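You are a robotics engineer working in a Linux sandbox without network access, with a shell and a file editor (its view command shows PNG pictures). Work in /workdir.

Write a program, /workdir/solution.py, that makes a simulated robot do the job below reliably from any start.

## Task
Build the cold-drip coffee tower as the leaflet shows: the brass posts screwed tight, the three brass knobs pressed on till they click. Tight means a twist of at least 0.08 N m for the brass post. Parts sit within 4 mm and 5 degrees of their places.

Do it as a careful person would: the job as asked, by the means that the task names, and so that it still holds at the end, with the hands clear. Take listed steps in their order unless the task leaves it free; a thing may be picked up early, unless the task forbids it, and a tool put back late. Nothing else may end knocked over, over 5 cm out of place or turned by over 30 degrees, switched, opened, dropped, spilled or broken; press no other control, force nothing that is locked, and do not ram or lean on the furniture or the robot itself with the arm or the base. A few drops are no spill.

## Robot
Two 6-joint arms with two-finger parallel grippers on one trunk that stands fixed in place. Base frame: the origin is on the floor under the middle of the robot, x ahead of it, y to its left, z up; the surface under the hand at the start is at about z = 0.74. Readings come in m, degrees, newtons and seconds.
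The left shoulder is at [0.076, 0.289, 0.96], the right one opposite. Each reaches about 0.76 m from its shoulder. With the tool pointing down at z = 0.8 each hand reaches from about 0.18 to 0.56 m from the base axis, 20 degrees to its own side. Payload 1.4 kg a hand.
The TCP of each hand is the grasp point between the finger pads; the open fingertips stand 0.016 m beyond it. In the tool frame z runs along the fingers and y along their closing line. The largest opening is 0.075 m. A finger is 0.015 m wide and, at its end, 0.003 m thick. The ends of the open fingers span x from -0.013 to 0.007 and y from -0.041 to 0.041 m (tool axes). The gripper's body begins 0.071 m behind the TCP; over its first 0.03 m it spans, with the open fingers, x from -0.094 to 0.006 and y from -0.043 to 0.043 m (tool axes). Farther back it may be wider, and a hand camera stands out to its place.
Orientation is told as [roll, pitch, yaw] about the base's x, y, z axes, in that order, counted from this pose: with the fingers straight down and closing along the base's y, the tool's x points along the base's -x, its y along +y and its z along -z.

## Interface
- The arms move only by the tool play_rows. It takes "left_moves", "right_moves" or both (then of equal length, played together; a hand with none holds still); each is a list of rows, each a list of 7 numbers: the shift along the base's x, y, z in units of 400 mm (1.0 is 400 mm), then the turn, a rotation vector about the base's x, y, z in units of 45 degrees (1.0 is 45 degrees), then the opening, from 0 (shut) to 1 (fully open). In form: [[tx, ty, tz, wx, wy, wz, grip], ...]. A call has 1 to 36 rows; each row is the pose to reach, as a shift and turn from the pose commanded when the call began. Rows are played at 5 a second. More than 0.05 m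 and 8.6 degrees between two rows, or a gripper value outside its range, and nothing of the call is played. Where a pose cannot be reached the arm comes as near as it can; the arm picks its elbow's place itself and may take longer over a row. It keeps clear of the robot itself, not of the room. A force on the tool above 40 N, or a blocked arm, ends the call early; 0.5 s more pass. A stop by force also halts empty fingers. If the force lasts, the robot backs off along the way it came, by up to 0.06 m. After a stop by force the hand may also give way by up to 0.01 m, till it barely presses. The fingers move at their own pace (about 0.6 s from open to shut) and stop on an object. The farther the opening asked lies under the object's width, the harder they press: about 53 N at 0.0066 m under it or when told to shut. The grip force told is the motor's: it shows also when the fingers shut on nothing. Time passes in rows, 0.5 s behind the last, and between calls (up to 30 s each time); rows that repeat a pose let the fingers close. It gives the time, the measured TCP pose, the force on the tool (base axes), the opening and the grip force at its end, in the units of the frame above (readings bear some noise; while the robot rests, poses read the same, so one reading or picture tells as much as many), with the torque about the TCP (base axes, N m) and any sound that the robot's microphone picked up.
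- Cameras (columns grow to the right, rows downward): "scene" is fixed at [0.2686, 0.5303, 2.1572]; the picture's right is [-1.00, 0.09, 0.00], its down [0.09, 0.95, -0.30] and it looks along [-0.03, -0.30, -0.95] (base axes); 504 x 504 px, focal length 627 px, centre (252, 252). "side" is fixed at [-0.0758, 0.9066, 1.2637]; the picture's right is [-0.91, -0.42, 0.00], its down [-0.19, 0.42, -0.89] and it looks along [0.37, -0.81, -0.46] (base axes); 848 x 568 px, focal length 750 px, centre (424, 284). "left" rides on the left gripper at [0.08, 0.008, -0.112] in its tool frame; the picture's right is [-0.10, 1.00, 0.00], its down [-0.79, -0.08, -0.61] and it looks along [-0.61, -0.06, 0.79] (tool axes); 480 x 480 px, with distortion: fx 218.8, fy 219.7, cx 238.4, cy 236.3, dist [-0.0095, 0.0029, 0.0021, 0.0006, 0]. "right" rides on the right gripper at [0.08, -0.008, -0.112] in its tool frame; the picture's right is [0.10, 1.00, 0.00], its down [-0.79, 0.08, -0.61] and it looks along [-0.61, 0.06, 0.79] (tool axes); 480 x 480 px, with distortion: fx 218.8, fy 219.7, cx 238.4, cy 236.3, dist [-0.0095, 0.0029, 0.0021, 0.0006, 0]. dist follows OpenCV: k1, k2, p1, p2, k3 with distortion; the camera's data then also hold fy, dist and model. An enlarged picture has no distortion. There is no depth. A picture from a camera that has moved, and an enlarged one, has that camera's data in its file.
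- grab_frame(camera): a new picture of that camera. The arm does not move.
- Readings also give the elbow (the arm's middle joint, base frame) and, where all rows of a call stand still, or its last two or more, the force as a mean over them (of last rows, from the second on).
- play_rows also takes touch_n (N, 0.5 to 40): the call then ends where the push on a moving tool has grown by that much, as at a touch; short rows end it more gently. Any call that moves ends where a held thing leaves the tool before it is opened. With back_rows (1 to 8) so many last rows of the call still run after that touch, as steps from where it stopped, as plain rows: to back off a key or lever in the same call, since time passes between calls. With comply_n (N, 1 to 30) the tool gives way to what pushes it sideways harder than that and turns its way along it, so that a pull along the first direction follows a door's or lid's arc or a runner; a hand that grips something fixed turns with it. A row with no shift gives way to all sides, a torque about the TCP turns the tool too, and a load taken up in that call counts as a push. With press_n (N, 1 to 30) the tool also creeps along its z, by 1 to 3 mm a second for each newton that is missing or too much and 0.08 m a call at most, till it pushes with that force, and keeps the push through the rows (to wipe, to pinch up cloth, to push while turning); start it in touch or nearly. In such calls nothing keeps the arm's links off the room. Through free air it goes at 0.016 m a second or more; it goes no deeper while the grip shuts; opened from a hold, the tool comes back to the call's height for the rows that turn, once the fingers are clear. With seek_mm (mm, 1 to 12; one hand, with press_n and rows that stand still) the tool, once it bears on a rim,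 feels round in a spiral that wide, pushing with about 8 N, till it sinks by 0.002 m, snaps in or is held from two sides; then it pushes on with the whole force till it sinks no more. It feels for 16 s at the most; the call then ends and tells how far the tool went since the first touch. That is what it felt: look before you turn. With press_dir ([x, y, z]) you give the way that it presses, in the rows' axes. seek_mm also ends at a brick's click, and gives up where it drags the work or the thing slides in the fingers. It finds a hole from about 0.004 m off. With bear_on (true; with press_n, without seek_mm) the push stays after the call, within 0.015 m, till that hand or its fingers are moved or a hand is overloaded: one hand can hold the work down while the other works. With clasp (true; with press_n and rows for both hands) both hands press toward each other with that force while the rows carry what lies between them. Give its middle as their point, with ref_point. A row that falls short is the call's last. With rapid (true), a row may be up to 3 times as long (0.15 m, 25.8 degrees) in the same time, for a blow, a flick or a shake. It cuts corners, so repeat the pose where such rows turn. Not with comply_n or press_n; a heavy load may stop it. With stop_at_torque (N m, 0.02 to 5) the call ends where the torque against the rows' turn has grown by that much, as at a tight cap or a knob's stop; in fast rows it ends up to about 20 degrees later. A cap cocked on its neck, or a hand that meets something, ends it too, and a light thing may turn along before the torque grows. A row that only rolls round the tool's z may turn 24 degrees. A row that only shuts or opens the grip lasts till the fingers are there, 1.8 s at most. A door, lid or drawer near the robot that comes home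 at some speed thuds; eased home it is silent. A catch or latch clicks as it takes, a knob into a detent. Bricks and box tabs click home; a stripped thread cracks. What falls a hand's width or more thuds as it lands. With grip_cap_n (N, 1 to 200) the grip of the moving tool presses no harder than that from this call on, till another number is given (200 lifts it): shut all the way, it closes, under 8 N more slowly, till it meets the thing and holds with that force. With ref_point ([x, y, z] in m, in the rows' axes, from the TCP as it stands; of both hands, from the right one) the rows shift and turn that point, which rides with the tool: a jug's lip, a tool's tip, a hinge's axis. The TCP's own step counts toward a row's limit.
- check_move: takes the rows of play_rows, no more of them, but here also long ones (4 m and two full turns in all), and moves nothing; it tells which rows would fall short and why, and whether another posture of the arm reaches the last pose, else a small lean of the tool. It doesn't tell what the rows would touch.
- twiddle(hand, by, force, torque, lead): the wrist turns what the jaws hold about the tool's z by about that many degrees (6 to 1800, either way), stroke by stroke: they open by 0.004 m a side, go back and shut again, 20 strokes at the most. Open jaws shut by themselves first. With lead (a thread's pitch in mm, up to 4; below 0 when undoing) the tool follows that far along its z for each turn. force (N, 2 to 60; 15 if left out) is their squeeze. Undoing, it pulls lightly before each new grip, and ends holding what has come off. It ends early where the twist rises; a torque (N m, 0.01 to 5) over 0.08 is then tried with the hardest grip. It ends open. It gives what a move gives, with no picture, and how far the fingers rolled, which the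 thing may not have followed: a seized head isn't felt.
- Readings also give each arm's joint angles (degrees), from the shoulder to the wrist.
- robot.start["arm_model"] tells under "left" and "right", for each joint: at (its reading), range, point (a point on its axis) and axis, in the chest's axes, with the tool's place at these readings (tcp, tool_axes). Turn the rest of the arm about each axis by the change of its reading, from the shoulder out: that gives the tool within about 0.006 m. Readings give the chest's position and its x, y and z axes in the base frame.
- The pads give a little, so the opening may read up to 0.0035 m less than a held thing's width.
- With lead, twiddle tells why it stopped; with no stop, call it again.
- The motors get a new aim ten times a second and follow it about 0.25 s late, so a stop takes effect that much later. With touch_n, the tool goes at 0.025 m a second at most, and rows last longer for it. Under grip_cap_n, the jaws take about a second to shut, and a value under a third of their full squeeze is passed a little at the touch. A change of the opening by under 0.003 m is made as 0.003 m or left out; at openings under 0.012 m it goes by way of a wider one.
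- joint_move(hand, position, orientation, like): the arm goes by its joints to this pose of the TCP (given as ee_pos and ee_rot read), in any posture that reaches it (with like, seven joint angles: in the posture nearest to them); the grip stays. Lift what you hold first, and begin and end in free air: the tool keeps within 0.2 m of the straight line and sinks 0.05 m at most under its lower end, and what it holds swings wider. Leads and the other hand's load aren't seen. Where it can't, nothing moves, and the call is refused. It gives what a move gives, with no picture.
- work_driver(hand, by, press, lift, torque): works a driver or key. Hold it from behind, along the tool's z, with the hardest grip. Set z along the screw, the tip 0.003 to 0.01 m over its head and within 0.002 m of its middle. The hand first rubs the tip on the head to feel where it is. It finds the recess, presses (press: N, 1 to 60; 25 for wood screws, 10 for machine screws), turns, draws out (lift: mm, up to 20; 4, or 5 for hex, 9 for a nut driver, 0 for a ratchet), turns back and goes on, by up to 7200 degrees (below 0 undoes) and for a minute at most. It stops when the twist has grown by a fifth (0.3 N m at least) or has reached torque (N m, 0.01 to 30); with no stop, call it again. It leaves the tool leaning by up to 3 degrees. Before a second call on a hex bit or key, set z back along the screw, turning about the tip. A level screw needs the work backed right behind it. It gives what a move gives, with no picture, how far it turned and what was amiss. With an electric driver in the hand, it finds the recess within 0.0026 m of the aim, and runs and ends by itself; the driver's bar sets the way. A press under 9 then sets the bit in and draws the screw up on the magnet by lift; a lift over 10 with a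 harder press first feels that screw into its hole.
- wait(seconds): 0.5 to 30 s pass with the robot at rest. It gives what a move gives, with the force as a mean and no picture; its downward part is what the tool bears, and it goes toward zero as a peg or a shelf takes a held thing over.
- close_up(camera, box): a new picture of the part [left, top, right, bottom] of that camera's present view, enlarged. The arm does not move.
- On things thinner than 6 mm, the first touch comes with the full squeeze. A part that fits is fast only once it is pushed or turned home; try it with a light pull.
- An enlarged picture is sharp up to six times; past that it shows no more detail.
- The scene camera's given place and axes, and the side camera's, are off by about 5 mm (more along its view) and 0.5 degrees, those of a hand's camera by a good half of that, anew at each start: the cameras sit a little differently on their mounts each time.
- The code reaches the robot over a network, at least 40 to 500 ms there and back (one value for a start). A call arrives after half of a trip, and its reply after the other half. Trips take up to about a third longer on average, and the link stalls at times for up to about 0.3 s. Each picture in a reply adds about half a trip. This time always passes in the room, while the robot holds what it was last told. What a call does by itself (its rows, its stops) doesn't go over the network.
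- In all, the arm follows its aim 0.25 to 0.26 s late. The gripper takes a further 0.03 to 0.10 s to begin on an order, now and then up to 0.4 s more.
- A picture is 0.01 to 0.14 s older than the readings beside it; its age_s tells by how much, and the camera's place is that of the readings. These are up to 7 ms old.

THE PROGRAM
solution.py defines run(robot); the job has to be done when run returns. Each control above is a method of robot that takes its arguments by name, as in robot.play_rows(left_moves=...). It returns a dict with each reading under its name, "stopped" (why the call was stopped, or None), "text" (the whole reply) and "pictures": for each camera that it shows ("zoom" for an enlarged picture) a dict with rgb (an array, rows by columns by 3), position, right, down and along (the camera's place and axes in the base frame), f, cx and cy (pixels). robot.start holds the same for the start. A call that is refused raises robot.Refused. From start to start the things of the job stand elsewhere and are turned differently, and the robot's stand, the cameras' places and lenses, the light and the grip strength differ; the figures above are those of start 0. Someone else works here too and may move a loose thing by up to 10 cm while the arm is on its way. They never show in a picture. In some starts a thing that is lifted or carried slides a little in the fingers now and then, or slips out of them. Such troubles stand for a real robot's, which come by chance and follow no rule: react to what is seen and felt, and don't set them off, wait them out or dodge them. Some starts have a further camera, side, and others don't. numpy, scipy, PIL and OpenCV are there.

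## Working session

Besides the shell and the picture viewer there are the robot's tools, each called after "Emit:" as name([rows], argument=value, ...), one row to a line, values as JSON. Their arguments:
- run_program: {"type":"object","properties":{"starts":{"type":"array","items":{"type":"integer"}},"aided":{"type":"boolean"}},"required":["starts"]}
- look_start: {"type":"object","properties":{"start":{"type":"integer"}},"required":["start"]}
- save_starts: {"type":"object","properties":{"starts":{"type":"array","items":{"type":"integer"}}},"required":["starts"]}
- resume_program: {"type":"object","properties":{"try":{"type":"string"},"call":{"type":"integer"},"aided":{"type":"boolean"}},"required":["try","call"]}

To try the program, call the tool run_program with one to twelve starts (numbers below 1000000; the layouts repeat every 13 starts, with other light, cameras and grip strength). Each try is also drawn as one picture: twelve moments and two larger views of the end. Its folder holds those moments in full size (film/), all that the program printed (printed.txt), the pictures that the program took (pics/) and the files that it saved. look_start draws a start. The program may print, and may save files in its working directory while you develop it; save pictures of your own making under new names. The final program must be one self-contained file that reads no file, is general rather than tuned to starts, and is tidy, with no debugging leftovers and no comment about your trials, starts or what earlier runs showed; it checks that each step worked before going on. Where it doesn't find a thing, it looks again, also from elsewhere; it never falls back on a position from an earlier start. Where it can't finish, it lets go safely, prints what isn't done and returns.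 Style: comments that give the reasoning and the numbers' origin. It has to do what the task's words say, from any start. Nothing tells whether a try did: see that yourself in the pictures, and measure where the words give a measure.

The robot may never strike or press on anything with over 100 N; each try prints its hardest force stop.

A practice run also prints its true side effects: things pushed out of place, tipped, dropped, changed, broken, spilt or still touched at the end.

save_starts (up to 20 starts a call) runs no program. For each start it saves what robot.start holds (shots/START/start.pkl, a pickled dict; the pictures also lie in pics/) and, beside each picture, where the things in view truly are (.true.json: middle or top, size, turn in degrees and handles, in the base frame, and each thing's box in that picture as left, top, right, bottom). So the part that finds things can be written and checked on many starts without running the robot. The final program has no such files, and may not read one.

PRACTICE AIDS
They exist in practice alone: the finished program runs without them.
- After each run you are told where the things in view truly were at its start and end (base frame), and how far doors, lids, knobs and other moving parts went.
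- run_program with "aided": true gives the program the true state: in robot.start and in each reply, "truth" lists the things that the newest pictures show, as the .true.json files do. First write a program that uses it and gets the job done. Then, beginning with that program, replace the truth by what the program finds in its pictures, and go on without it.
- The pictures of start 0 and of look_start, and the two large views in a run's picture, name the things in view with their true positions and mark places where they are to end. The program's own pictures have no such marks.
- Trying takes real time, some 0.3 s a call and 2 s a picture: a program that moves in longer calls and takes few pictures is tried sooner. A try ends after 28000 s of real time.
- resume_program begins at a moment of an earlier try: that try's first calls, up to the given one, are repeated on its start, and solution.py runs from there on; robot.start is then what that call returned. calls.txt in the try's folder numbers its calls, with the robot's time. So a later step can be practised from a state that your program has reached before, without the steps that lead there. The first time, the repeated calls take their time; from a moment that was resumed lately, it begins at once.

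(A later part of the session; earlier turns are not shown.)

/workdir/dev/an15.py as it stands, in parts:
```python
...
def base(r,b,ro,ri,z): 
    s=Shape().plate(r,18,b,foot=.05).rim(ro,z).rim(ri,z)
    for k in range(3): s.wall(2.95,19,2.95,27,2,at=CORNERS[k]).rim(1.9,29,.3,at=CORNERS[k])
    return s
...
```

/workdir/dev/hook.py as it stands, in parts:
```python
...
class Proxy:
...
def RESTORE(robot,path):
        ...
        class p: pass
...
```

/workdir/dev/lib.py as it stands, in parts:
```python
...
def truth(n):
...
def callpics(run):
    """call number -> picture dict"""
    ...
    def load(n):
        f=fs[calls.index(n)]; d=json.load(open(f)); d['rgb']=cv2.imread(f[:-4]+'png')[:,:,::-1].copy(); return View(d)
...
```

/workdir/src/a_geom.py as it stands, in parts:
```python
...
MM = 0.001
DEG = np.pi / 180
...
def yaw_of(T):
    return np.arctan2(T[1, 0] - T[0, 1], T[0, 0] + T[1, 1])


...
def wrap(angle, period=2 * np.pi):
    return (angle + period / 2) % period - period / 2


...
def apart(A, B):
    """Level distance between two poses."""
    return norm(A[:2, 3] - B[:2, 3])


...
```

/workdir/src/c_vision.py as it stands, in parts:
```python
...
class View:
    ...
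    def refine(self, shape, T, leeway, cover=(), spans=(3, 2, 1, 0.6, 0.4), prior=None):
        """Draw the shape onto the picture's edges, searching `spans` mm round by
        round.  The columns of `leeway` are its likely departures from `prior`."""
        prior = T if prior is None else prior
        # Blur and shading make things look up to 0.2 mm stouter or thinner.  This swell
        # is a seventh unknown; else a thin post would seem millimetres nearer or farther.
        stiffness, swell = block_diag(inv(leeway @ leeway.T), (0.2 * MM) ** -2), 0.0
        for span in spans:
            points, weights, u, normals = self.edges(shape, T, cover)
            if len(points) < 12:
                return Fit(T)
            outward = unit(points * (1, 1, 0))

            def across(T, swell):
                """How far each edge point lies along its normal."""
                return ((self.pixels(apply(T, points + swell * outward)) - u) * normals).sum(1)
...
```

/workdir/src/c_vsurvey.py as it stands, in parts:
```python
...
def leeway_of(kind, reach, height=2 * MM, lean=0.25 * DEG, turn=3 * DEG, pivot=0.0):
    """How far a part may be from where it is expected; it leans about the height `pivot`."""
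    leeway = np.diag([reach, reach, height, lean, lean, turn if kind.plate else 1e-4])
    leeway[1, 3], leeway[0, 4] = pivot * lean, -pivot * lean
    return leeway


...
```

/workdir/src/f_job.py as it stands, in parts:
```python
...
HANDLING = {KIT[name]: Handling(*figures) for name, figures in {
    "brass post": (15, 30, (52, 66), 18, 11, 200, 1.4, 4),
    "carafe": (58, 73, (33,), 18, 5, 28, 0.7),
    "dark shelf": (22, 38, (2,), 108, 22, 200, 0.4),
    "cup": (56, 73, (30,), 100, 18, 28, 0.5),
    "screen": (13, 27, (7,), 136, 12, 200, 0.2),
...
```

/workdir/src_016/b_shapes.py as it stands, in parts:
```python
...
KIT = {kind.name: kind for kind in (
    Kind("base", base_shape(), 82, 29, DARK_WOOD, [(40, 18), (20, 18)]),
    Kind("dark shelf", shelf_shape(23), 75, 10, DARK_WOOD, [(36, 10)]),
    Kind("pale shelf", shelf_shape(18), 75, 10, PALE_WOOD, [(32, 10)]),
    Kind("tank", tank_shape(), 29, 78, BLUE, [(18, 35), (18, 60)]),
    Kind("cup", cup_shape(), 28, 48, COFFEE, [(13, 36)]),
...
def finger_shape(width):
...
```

View /workdir/pics/a.png

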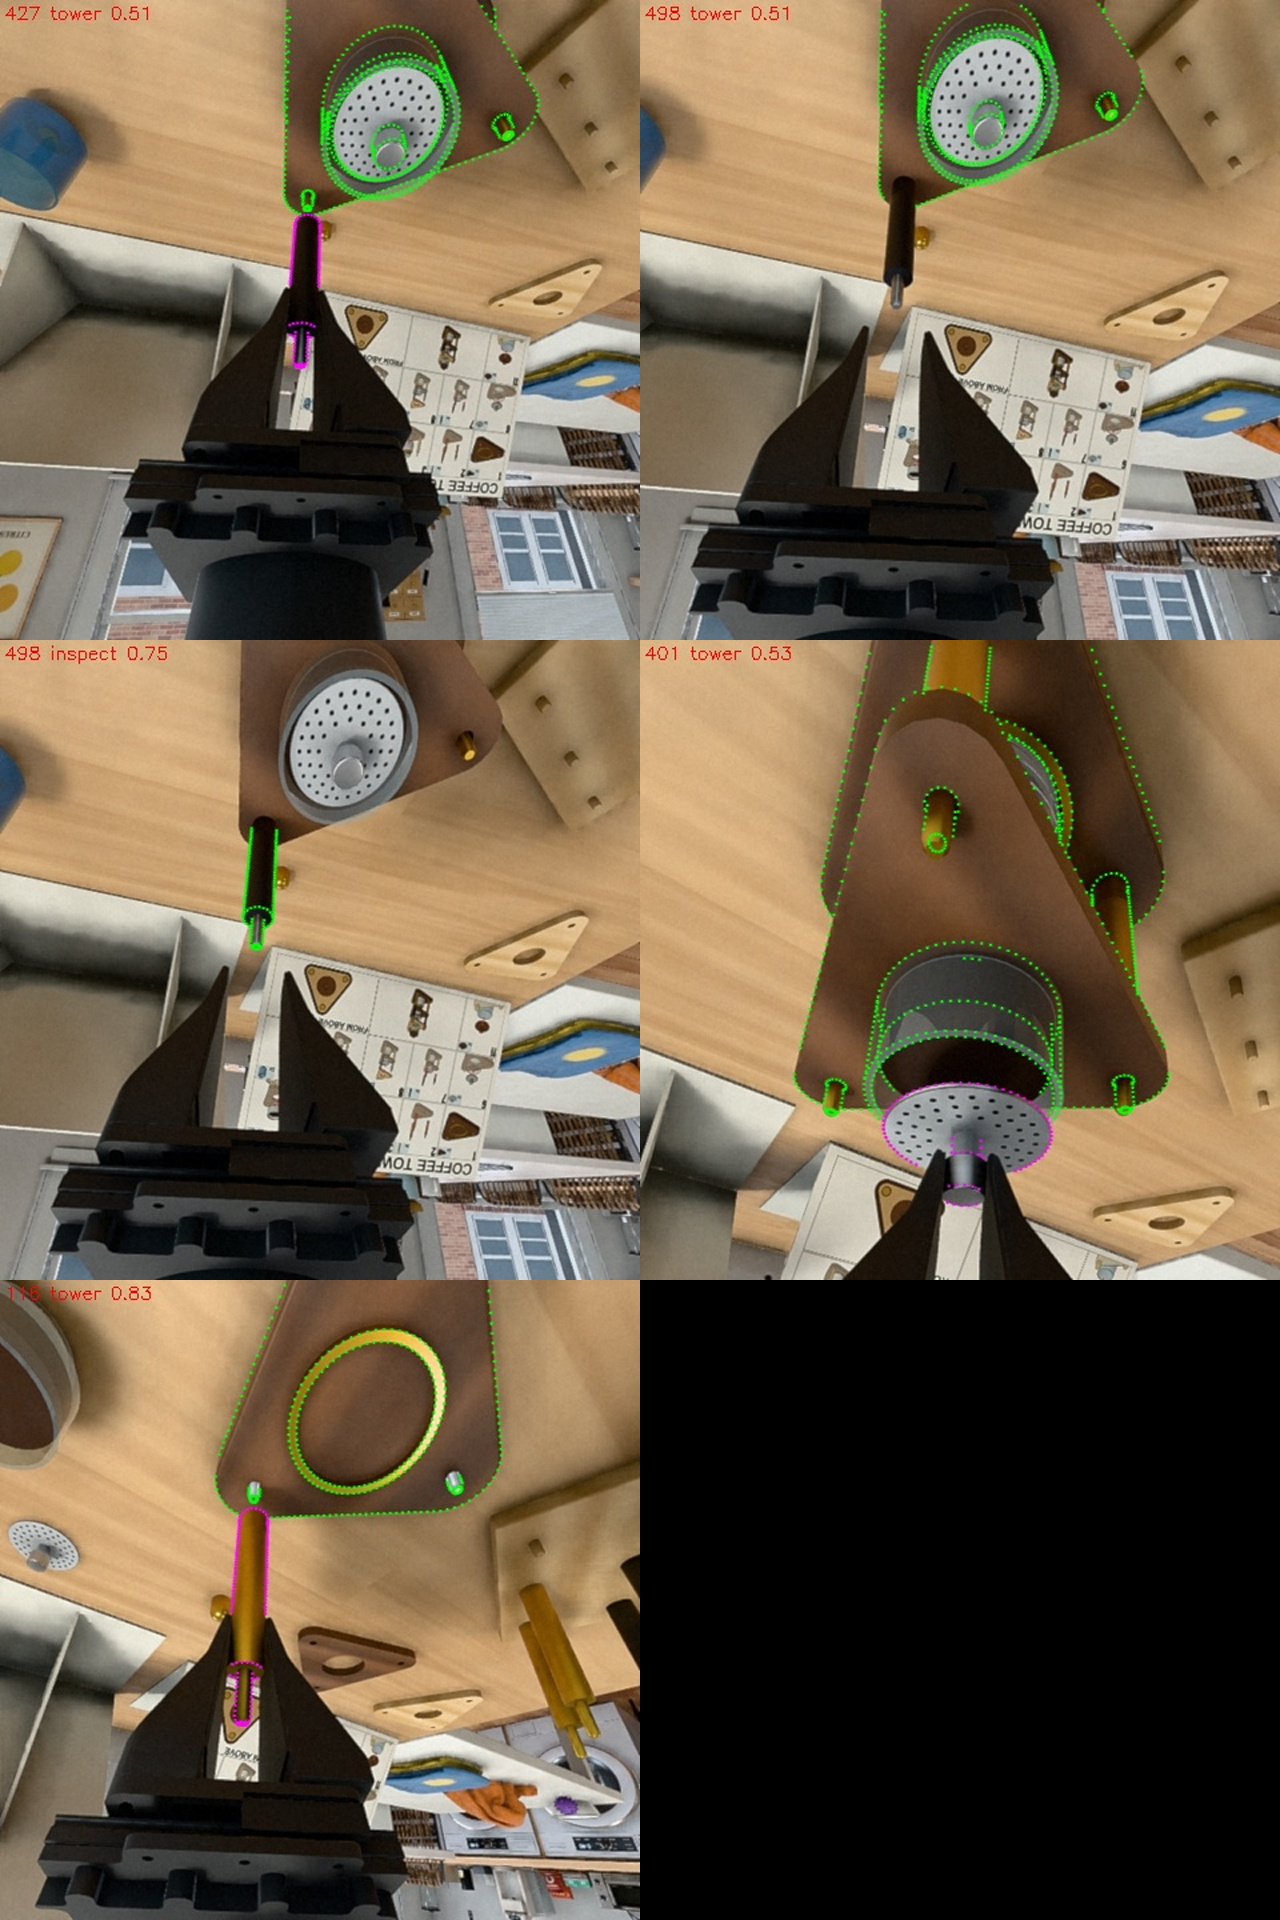

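```bash
cd /workdir; for r in 4 6 8 10; do echo "== $r"; grep -h "calibrated" runs/016_start$r/log.txt | cut -c1-230; grep -h -A3 "PICK" runs/016_start$r/log.txt | grep "PICK\|locate" | paste - - | awk '{print}' | sed -e 's/\[[0-9]* [0-9]*\] //g' -e 's/cost [0-9.]* //' -e 's/locate [a-z ]*//' | cut -c1-140; done
```

```text
== 4
[29 63] calibrated left [ 1.36  1.29  1.7   2.44 13.72  2.33  1.6   1.76] [-10.96   3.04  -1.21] [-0.65 -0.52 -0.61 -5.05 -1.23 -0.39] [ 3.19  1.01  4.42 -0.15 -0.12 -0.07] [-0.31 -0.17]
[49 122] calibrated right [1.27 1.85 2.4  1.33 1.28 1.89 1.87 0.89 1.25] [25.68  3.92 -1.8 ] [ 0.47 -1.17  0.72  1.93  2.73  3.7 ] [ 1.75  1.1  -0.42 -0.1   0.12  0.02] [-0.26 -0.23]
PICK brass post right tilt 23 tip 66 [413.16  99.01 754.  ]	0.65 162 [ 1.01 -3.75  0.12  0.13  0.2  -0.  ]
PICK brass post left tilt 23 tip 52 [433.5  147.28 754.  ]	0.74 158 [-3.9  -2.16 -1.43  0.13 -0.06  0.  ]
PICK brass post left tilt 23 tip 66 [453.58 195.77 754.  ]	0.71 159 [-4.45 -1.16 -1.45  0.27 -0.09  0.  ]
PICK carafe right tilt 30 tip 33 [ 596.56 -438.26  740.  ]	0.53 290 [-5.52 -1.06 -1.99 -0.24  0.11 -0.  ]
PICK dark shelf left tilt 30 tip 2 [608.01 132.3  740.  ]	0.76 241 [-2.23  1.84 -4.58  0.27  0.09  0.17]
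PICK cup right tilt 23 tip 30 [ 502.25 -188.05  740.  ]	0.55 330 [-4.62 -0.1  -1.55 -0.15  0.12 -0.  ]
PICK screen right tilt 30 tip 7 [ 630.61 -164.01  740.  ]	0.59 106 [-6.9  -2.1  -0.68 -0.03 -0.08 -0.  ]
PICK black post right tilt 23 tip 50 [360.73 116.86 754.  ]	0.75 140 [2.03 0.1  0.5  0.09 0.21 0.  ]
PICK black post left tilt 30 tip 50 [380.58 165.39 754.  ]	0.81 141 [-1.72  0.47 -1.01  0.22 -0.03  0.  ]
PICK black post left tilt 30 tip 50 [400.61 213.89 754.  ]	0.81 140 [-3.02  0.66 -1.26  0.14 -0.    0.  ]
PICK pale shelf left tilt 30 tip 2 [628.22 330.67 740.  ]	0.67 226 [ 0.72  3.7  -4.75  0.37 -0.21  0.11]
PICK knob right tilt 23 tip 3 [ 476.13 -380.54  740.  ]	0.53 71 [-6.27  0.44 -0.19 -0.02  0.01  0.  ]
PICK knob right tilt 23 tip 3 [ 469.68 -435.28  740.  ]	0.53 71 [-6.54 -0.18 -0.04 -0.02  0.01  0.  ]
PICK knob left tilt 45 tip 3 [601.48 -19.66 740.  ]	0.56 71 [-0.97 -5.49 -2.04 -0.   -0.   -0.  ]
PICK tank right tilt 30 tip 52 [ 560.66 -288.    740.  ]	PICK lid right cost 0.28 tilt 30 tip 16 [ 441.58 -289.76  740.  ]
0.53 157 [-4.18  0.27 -1.09 -0.1   0.03 -0.  ]	
== 6
[29 65] calibrated left [1.09 0.52 0.97 1.99 1.43 1.43 1.67 0.88 2.04] [-6.18 -2.44 -0.83] [-0.57 -0.91  0.16 -1.23  0.55 -1.9 ] [ 2.59 -1.25 -1.12 -0.2  -0.16  0.01] [-0.23  0.03]
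[47 119] calibrated right [0.59 1.58 1.78 1.72 1.3  1.69 1.7  0.91] [4.74 3.24 0.69] [ 0.33 -1.02  0.6  -0.24  1.56  2.02] [ 2.32 -0.6   2.25 -0.05  0.03 -0.05] [-0.18  0.02]
PICK brass post right tilt 23 tip 66 [329.55 139.11 754.  ]	0.69 162 [-1.07  2.06  1.18  0.1   0.2   0.  ]
PICK brass post left tilt 15 tip 66 [323.68 243.03 754.  ]	0.68 163 [-2.54  2.37 -0.71  0.37 -0.09 -0.  ]
PICK brass post left tilt 23 tip 66 [325.31 190.92 754.  ]	0.69 160 [-1.77  1.51 -1.25  0.18 -0.04 -0.  ]
PICK carafe right tilt 30 tip 33 [ 559.89 -184.41  740.  ]	0.54 290 [-4.92 -0.15 -2.64 -0.19  0.01 -0.  ]
PICK dark shelf left tilt 15 tip 2 [414.47 197.72 740.  ]	0.77 230 [-1.97 -1.77 -2.31  0.24 -0.   -0.02]
PICK cup right tilt 23 tip 30 [ 524.16 -288.85  740.  ]	0.55 328 [-4.46  0.72 -1.97 -0.21  0.15  0.  ]
PICK screen left tilt 30 tip 7 [528.56  -2.53 740.  ]	0.72 106 [-2.32 -1.68 -1.71  0.02  0.01  0.  ]
PICK black post right tilt 23 tip 50 [271.05 136.79 754.  ]	0.77 140 [1.4  2.77 2.1  0.08 0.26 0.  ]
PICK black post right tilt 30 tip 50 [269.16 189.2  754.  ]	0.72 140 [ 1.81  2.55  2.05 -0.01  0.12 -0.  ]
PICK black post right tilt 30 tip 50 [267.45 241.24 754.  ]	0.79 140 [ 2.09  2.92  2.77 -0.01  0.25 -0.  ]
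PICK pale shelf left tilt 30 tip 2 [473.68 354.98 740.  ]	0.71 224 [-2.98 -2.11 -1.49  0.19 -0.48  0.1 ]
PICK knob right tilt 23 tip 3 [ 440.62 -303.75  740.  ]	0.53 71 [-4.63  0.23 -0.43 -0.02 -0.    0.  ]
PICK knob left tilt 23 tip 3 [406.45  72.17 740.  ]	0.58 71 [-3.92  1.32 -0.39  0.   -0.    0.  ]
PICK knob right tilt 23 tip 3 [ 329.41 -219.88  740.  ]	PICK tank right cost 0.34 tilt 30 tip 52 [ 457.61 -416.24  740.  ]
0.47 317 [-0.09  3.27 -1.23 -0.3   0.18  0.  ]	PICK lid right tilt 30 tip 16 [ 330.13 -328.87  740.  ]
0.52 157 [-4.4   1.28 -0.22 -0.09 -0.01  0.  ]	
== 8
[29 69] calibrated left [1.48 0.92 1.12 1.59 1.   1.8  1.42 1.68 1.6 ] [-16.5  -10.28  -1.97] [-0.25 -0.72 -0.57 -1.37 -0.82 -3.02] [ 2.78  0.06  3.08 -0.05 -0.12  0.04] [-0.27 -0.1 ]
[49 133] calibrated right [9.92 0.97 1.32 1.59 1.16 1.96 0.97 1.05 1.61] [-23.4   -9.08  -2.47] [ 0.01 -0.9  -0.61 -2.43  1.57  3.12] [-0.49 -2.64  3.21 -0.1   0.14  0.02] [-0.23 -0.11]
PICK brass post left tilt 38 tip 66 [462.63 307.19 754.  ]	0.74 137 [-4.18  0.39 -1.31  0.44  0.05  0.  ]
PICK brass post left tilt 23 tip 52 [470.95 255.69 754.  ]	0.73 162 [-4.07  0.49 -0.93  0.35 -0.08 -0.  ]
== 10
[29 62] calibrated left [1.9  1.57 1.56 1.83 0.79 1.   1.6  1.22] [-14.45   4.65  -0.86] [-0.31 -1.24 -0.04 -3.06 -1.76 -4.19] [ 1.22  0.01  0.36  0.06 -0.23  0.02] [-0.11  0.03]
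[46 109] calibrated right [2.11 2.22 1.93 2.08 1.91 1.44 4.38] [-1.96  2.65 -2.87] [-1.23 -0.71  0.12  1.   -2.2   0.35] [-1.91  0.55 -5.24 -0.03 -0.24 -0.13] [-0.28  0.1 ]
PICK brass post left tilt 30 tip 66 [500.42 411.1  754.  ]	0.76 162 [-1.89  2.19 -0.39  0.37 -0.05 -0.  ]
```

```bash
cd /workdir; cat > dev/an30.py <<'E'
exec(open('dev/lib.py').read())
import re
for r in (4,6):
    run=f'016_start{r}'; tr=truth(r)
    job=RESTORE(None,sorted(_g.glob(f'runs/{run}/ck01*'))[0])
    tb=[T for k,T in tr if k=='base'][0]
    d0=(job.base[:3,3]-tb[:3,3])*1e3
    print('start',r,'base',tb[:3,3]*1e3,'err',d0,'yaw',wrap(yaw_of(job.base)-yaw_of(tb),120*DEG)/DEG)
    sides=re.findall(r'PICK [a-z ]+? (left|right) cost',open(f'runs/{run}/log.txt').read())
    for f in sorted(_g.glob(f'runs/{run}/dbg/*.pkl')):
        P,items,name=pickle.load(open(f,'rb'))
        if not name.startswith('locate'): continue
        k=name[7:-5]; T=P@items[0][0]
        c=[(apart(T,t),t) for kk,t in tr if kk==k]
        if not c or min(x[0] for x in c)>.04: continue
        t=min(c,key=lambda x:x[0])[1]
        s=min([p.T for p in job.loose if p.kind.name==k],key=lambda S:apart(S,T))
        print(f'{k:11s}',(t[:3,3]*1e3).round(),'cam',(P[:3,3]*1e3).round(),'locate err',((T[:3,3]-t[:3,3])*1e3-d0).round(1),'survey err',((s[:3,3]-t[:3,3])*1e3-d0).round(1))
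E
python3 dev/an30.py
```

```text
start 4 base [412.35 -51.82 740.  ] err [14.83  1.29  0.  ] yaw 0.5816655440679565
brass post  [397.  93. 754.] cam [359. -10. 972.] locate err [2.3 1.  0.1] survey err [1.3 4.7 0. ]
brass post  [417. 141. 754.] cam [327. 198. 971.] locate err [-2.2  2.8 -1.4] survey err [1.7 5.  0. ]
brass post  [437. 189. 754.] cam [348. 245. 972.] locate err [-2.7  4.3 -1.5] survey err [1.7 5.5 0. ]
carafe      [ 579. -439.  740.] cam [ 471. -399.  901.] locate err [-2.8 -1.6 -2. ] survey err [ 2.7 -0.6  0. ]
dark shelf  [591. 130. 740.] cam [498. 204. 844.] locate err [-0.1  2.3 -4.6] survey err [2.6 1.1 0. ]
cup         [ 484. -190.  740.] cam [ 384. -214.  895.] locate err [-1.2  0.6 -1.6] survey err [3.4 0.7 0. ]
screen      [ 612. -166.  740.] cam [ 505. -190.  855.] locate err [-3.1 -1.4 -0.7] survey err [3.8 0.7 0. ]
black post  [345. 115. 754.] cam [325.  -0. 951.] locate err [2.9 0.7 0.5] survey err [0.9 0.6 0. ]
black post  [365. 163. 754.] cam [259. 196. 933.] locate err [-1.   1.6 -1. ] survey err [0.7 1.1 0. ]
black post  [385. 211. 754.] cam [287. 268. 934.] locate err [-2.2  2.3 -1.3] survey err [0.8 1.6 0. ]
pale shelf  [613. 326. 740.] cam [502. 291. 843.] locate err [-2.6  5.3 -4.7] survey err [0.4 3.1 0. ]
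knob        [ 452. -436.  740.] cam [ 355. -399.  867.] locate err [-3.7 -0.7 -0. ] survey err [ 2.8 -0.6  0. ]
knob        [586. -27. 740.] cam [522.  91. 817.] locate err [-0.3  0.6 -2. ] survey err [0.6 6.  0. ]
tank        [ 544. -289.  740.] cam [ 431. -298.  908.] locate err [-2.4 -0.6 -1.9] survey err [ 1.8 -0.3  0. ]
lid         [ 425. -291.  740.] cam [ 312. -300.  860.] locate err [-2.4  0.2 -1.1] survey err [ 1.7 -0.1  0. ]
start 6 base [386.32 -68.16 740.  ] err [1.98 2.13 0.  ] yaw 0.6747696543684385
brass post  [326. 137. 754.] cam [315.  20. 971.] locate err [0.5 2.  1.2] survey err [ 1.6 -0.   0. ]
brass post  [323. 241. 754.] cam [216. 272. 985.] locate err [-3.8  2.3 -0.7] survey err [-1.3 -0.1  0. ]
brass post  [324. 189. 754.] cam [203. 199. 971.] locate err [-2.4  1.3 -1.3] survey err [-0.7 -0.2  0. ]
carafe      [ 553. -186.  740.] cam [ 434. -212.  899.] locate err [-0.  -0.7 -2.6] survey err [ 4.9 -0.5  0. ]
dark shelf  [414. 192. 740.] cam [330. 282. 872.] locate err [-3.4  1.2 -2.3] survey err [-1.6  3.2  0. ]
cup         [ 519. -290.  740.] cam [ 406. -293.  893.] locate err [-1.3 -0.3 -2. ] survey err [ 3.2 -1.   0. ]
screen      [526.  -8. 740.] cam [419.  70. 851.] locate err [-1.7  1.6 -1.7] survey err [0.6 3.3 0. ]
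black post  [270. 136. 754.] cam [216.  31. 948.] locate err [0.5 1.4 2.1] survey err [-0.9 -1.3  0. ]
black post  [268. 188. 754.] cam [253.  63. 934.] locate err [1.  1.6 2. ] survey err [-0.8 -0.9  0. ]
black post  [267. 240. 754.] cam [250. 113. 934.] locate err [0.6 2.  2.8] survey err [-1.5 -0.9  0. ]
pale shelf  [480. 347. 740.] cam [380. 252. 842.] locate err [-6.   3.  -1.5] survey err [-8.3  5.8  0. ]
knob        [ 435. -305.  740.] cam [ 323. -307.  864.] locate err [-1.  -0.6 -0.4] survey err [ 3.6 -0.9  0. ]
knob        [403.  71. 740.] cam [305. 142. 866.] locate err [-2.5  0.4 -0.4] survey err [ 1.5 -1.   0. ]
tank        [ 457. -414.  740.] cam [ 335. -378.  906.] locate err [-1.5 -1.1 -1.2] survey err [-1.4 -4.4  0. ]
lid         [ 325. -329.  740.] cam [ 228. -251.  856.] locate err [-1.3 -0.7 -0.2] survey err [ 3.1 -2.   0. ]
```

```bash
cd /workdir; python3 - <<'E'
import re
s=open('src/c_vision.py').read()
old=s[s.index("        # Blur and shading make things look up to 0.2 mm"):s.index("        for span in spans:")]
new='''        # Blur and shading make things look a fraction of a pixel stouter or thinner.  This
        # swell is a seventh unknown; else a thin post would seem millimetres nearer or farther.
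        doubt = 0.04 * MM + 0.25 * abs(T[2, 3]) / self.focal[0]
        stiffness, swell = block_diag(inv(leeway @ leeway.T), doubt ** -2), 0.0
'''
s=s.replace(old,new)
open('src/c_vision.py','w').write(s)
E
cat > dev/an31.py <<'E'
exec(open('dev/lib.py').read())
for r in (4,6):
    run=f'016_start{r}'; load=callpics(run); jobs=[(int(f.split('_')[-1][:-4]),f) for f in sorted(_g.glob(f'runs/{run}/ck*'))]
    for f in sorted(_g.glob(f'runs/{run}/dbg/*.pkl')):
        P,items,name=pickle.load(open(f,'rb'))
        if not name.startswith('locate'): continue
        n=int(os.path.basename(f)[:4]); k=KIT[name[7:-5]]
        job=RESTORE(None,[p for c,p in jobs if c<n][-1]); v=load(n); v.pose=P
        T=P@items[0][0]; part=min([p for p in job.loose if p.kind is k],key=lambda p:apart(p.T,T))
        arm=job.arms[0]; v.cover=[(finger_shape(HANDLING[k].opening),inv(arm.mount))] if 0 else []
        cover=job.cover(v,part); out=[]
        for zz in (1.5,30):
            fit=v.refine(k.shape,items[0][0],leeway_of(k,12*MM,zz*MM),cover,prior=inv(P)@part.T)
            C=inv(fit.information+inv(leeway_of(k,12*MM,zz*MM)@leeway_of(k,12*MM,zz*MM).T))
            out.append(f'z {((P@fit.T)[2,3]-k.floor)*1e3:5.1f} sd {C[2,2]**.5*1e3:.1f} sw {fit.swell*1e3:5.2f} sc {fit.score:.2f}')
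        print(f'{k.name:11s}',(T[:2,3]*1e3).round(),'px/mm %.1f'%(v.focal[0]*MM/fit.T[2,3]),' | '.join(out))
E
python3 dev/an31.py
```

```text
brass post  [414.  95.] px/mm 3.4 z   0.1 sd 0.9 sw  0.00 sc 0.65 | z   0.2 sd 1.1 sw  0.00 sc 0.65
brass post  [430. 145.] px/mm 3.4 z  -1.0 sd 0.9 sw -0.04 sc 0.74 | z  -1.5 sd 1.0 sw -0.02 sc 0.74
brass post  [449. 195.] px/mm 3.4 z  -0.9 sd 0.9 sw -0.05 sc 0.70 | z  -1.4 sd 1.1 sw -0.03 sc 0.71
carafe      [ 591. -439.] px/mm 3.4 z  -1.9 sd 0.4 sw -0.03 sc 0.53 | z  -2.2 sd 0.5 sw  0.01 sc 0.53
dark shelf  [605. 133.] px/mm 2.1 z  -4.5 sd 0.3 sw -0.02 sc 0.76 | z  -4.7 sd 0.3 sw  0.03 sc 0.76
cup         [ 498. -188.] px/mm 4.0 z  -1.4 sd 0.4 sw -0.05 sc 0.55 | z  -1.5 sd 0.4 sw -0.02 sc 0.55
screen      [ 624. -166.] px/mm 5.6 z  -0.6 sd 0.6 sw -0.02 sc 0.60 | z  -0.8 sd 0.6 sw -0.01 sc 0.60
black post  [363. 117.] px/mm 3.9 z   0.4 sd 0.8 sw  0.02 sc 0.75 | z   0.5 sd 0.9 sw  0.01 sc 0.75
black post  [379. 166.] px/mm 3.7 z  -0.8 sd 0.6 sw -0.03 sc 0.81 | z  -1.0 sd 0.7 sw -0.02 sc 0.82
black post  [398. 215.] px/mm 3.8 z  -0.9 sd 0.7 sw -0.04 sc 0.81 | z  -1.1 sd 0.7 sw -0.03 sc 0.81
pale shelf  [625. 333.] px/mm 2.1 z  -4.6 sd 0.3 sw -0.06 sc 0.67 | z  -4.9 sd 0.3 sw  0.00 sc 0.67
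knob        [ 470. -380.] px/mm 7.6 z  -0.2 sd 1.0 sw -0.00 sc 0.54 | z  -0.5 sd 1.3 sw  0.00 sc 0.54
knob        [ 463. -435.] px/mm 7.7 z  -0.0 sd 1.0 sw  0.00 sc 0.52 | z   0.5 sd 1.4 sw  0.00 sc 0.53
knob        [601. -25.] px/mm 7.4 z  -1.6 sd 0.7 sw -0.03 sc 0.56 | z  -3.0 sd 0.7 sw  0.01 sc 0.59
tank        [ 556. -288.] px/mm 3.1 z  -1.8 sd 0.3 sw -0.03 sc 0.51 | z  -1.9 sd 0.3 sw -0.01 sc 0.51
lid         [ 437. -289.] px/mm 4.7 z  -1.1 sd 0.4 sw -0.02 sc 0.54 | z  -1.3 sd 0.5 sw -0.00 sc 0.54
brass post  [328. 141.] px/mm 3.3 z   0.8 sd 0.8 sw  0.06 sc 0.69 | z   1.1 sd 1.0 sw  0.04 sc 0.70
brass post  [321. 245.] px/mm 3.6 z  -0.4 sd 1.0 sw -0.03 sc 0.68 | z  -0.8 sd 1.3 sw -0.02 sc 0.68
brass post  [324. 192.] px/mm 3.4 z  -1.0 sd 0.8 sw -0.03 sc 0.69 | z  -1.5 sd 1.0 sw -0.02 sc 0.69
carafe      [ 555. -185.] px/mm 3.3 z  -2.5 sd 0.4 sw -0.04 sc 0.54 | z  -2.8 sd 0.4 sw  0.01 sc 0.54
dark shelf  [413. 196.] px/mm 2.2 z  -2.3 sd 0.3 sw -0.01 sc 0.74 | z  -2.4 sd 0.3 sw  0.02 sc 0.74
cup         [ 520. -288.] px/mm 4.0 z  -1.8 sd 0.4 sw -0.04 sc 0.54 | z  -2.0 sd 0.4 sw -0.01 sc 0.55
screen      [526.  -4.] px/mm 5.6 z  -1.4 sd 0.5 sw -0.03 sc 0.62 | z  -1.8 sd 0.5 sw -0.01 sc 0.72
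black post  [272. 140.] px/mm 3.8 z   1.8 sd 0.8 sw  0.04 sc 0.77 | z   2.5 sd 0.9 sw  0.01 sc 0.77
black post  [271. 192.] px/mm 3.7 z   1.8 sd 0.7 sw  0.04 sc 0.73 | z   2.3 sd 0.7 sw  0.02 sc 0.73
black post  [270. 244.] px/mm 3.7 z   2.5 sd 0.7 sw  0.04 sc 0.79 | z   3.2 sd 0.7 sw  0.00 sc 0.78
pale shelf  [476. 352.] px/mm 2.2 z  -1.4 sd 0.3 sw -0.03 sc 0.70 | z  -1.5 sd 0.3 sw -0.01 sc 0.70
knob        [ 436. -304.] px/mm 7.6 z  -0.4 sd 1.0 sw -0.01 sc 0.54 | z  -0.7 sd 1.2 sw  0.00 sc 0.54
knob        [403.  73.] px/mm 7.6 z  -0.3 sd 0.9 sw -0.01 sc 0.58 | z  -0.8 sd 1.2 sw  0.00 sc 0.58
knob        [ 327. -219.] px/mm 7.5 z   0.3 sd 1.0 sw  0.01 sc 0.56 | z   0.7 sd 1.2 sw -0.00 sc 0.57
tank        [ 458. -413.] px/mm 3.1 z  -1.1 sd 0.3 sw -0.03 sc 0.47 | z  -1.2 sd 0.3 sw -0.02 sc 0.47
lid         [ 326. -328.] px/mm 4.7 z  -0.2 sd 0.4 sw  0.00 sc 0.52 | z  -0.3 sd 0.4 sw  0.00 sc 0.52
```

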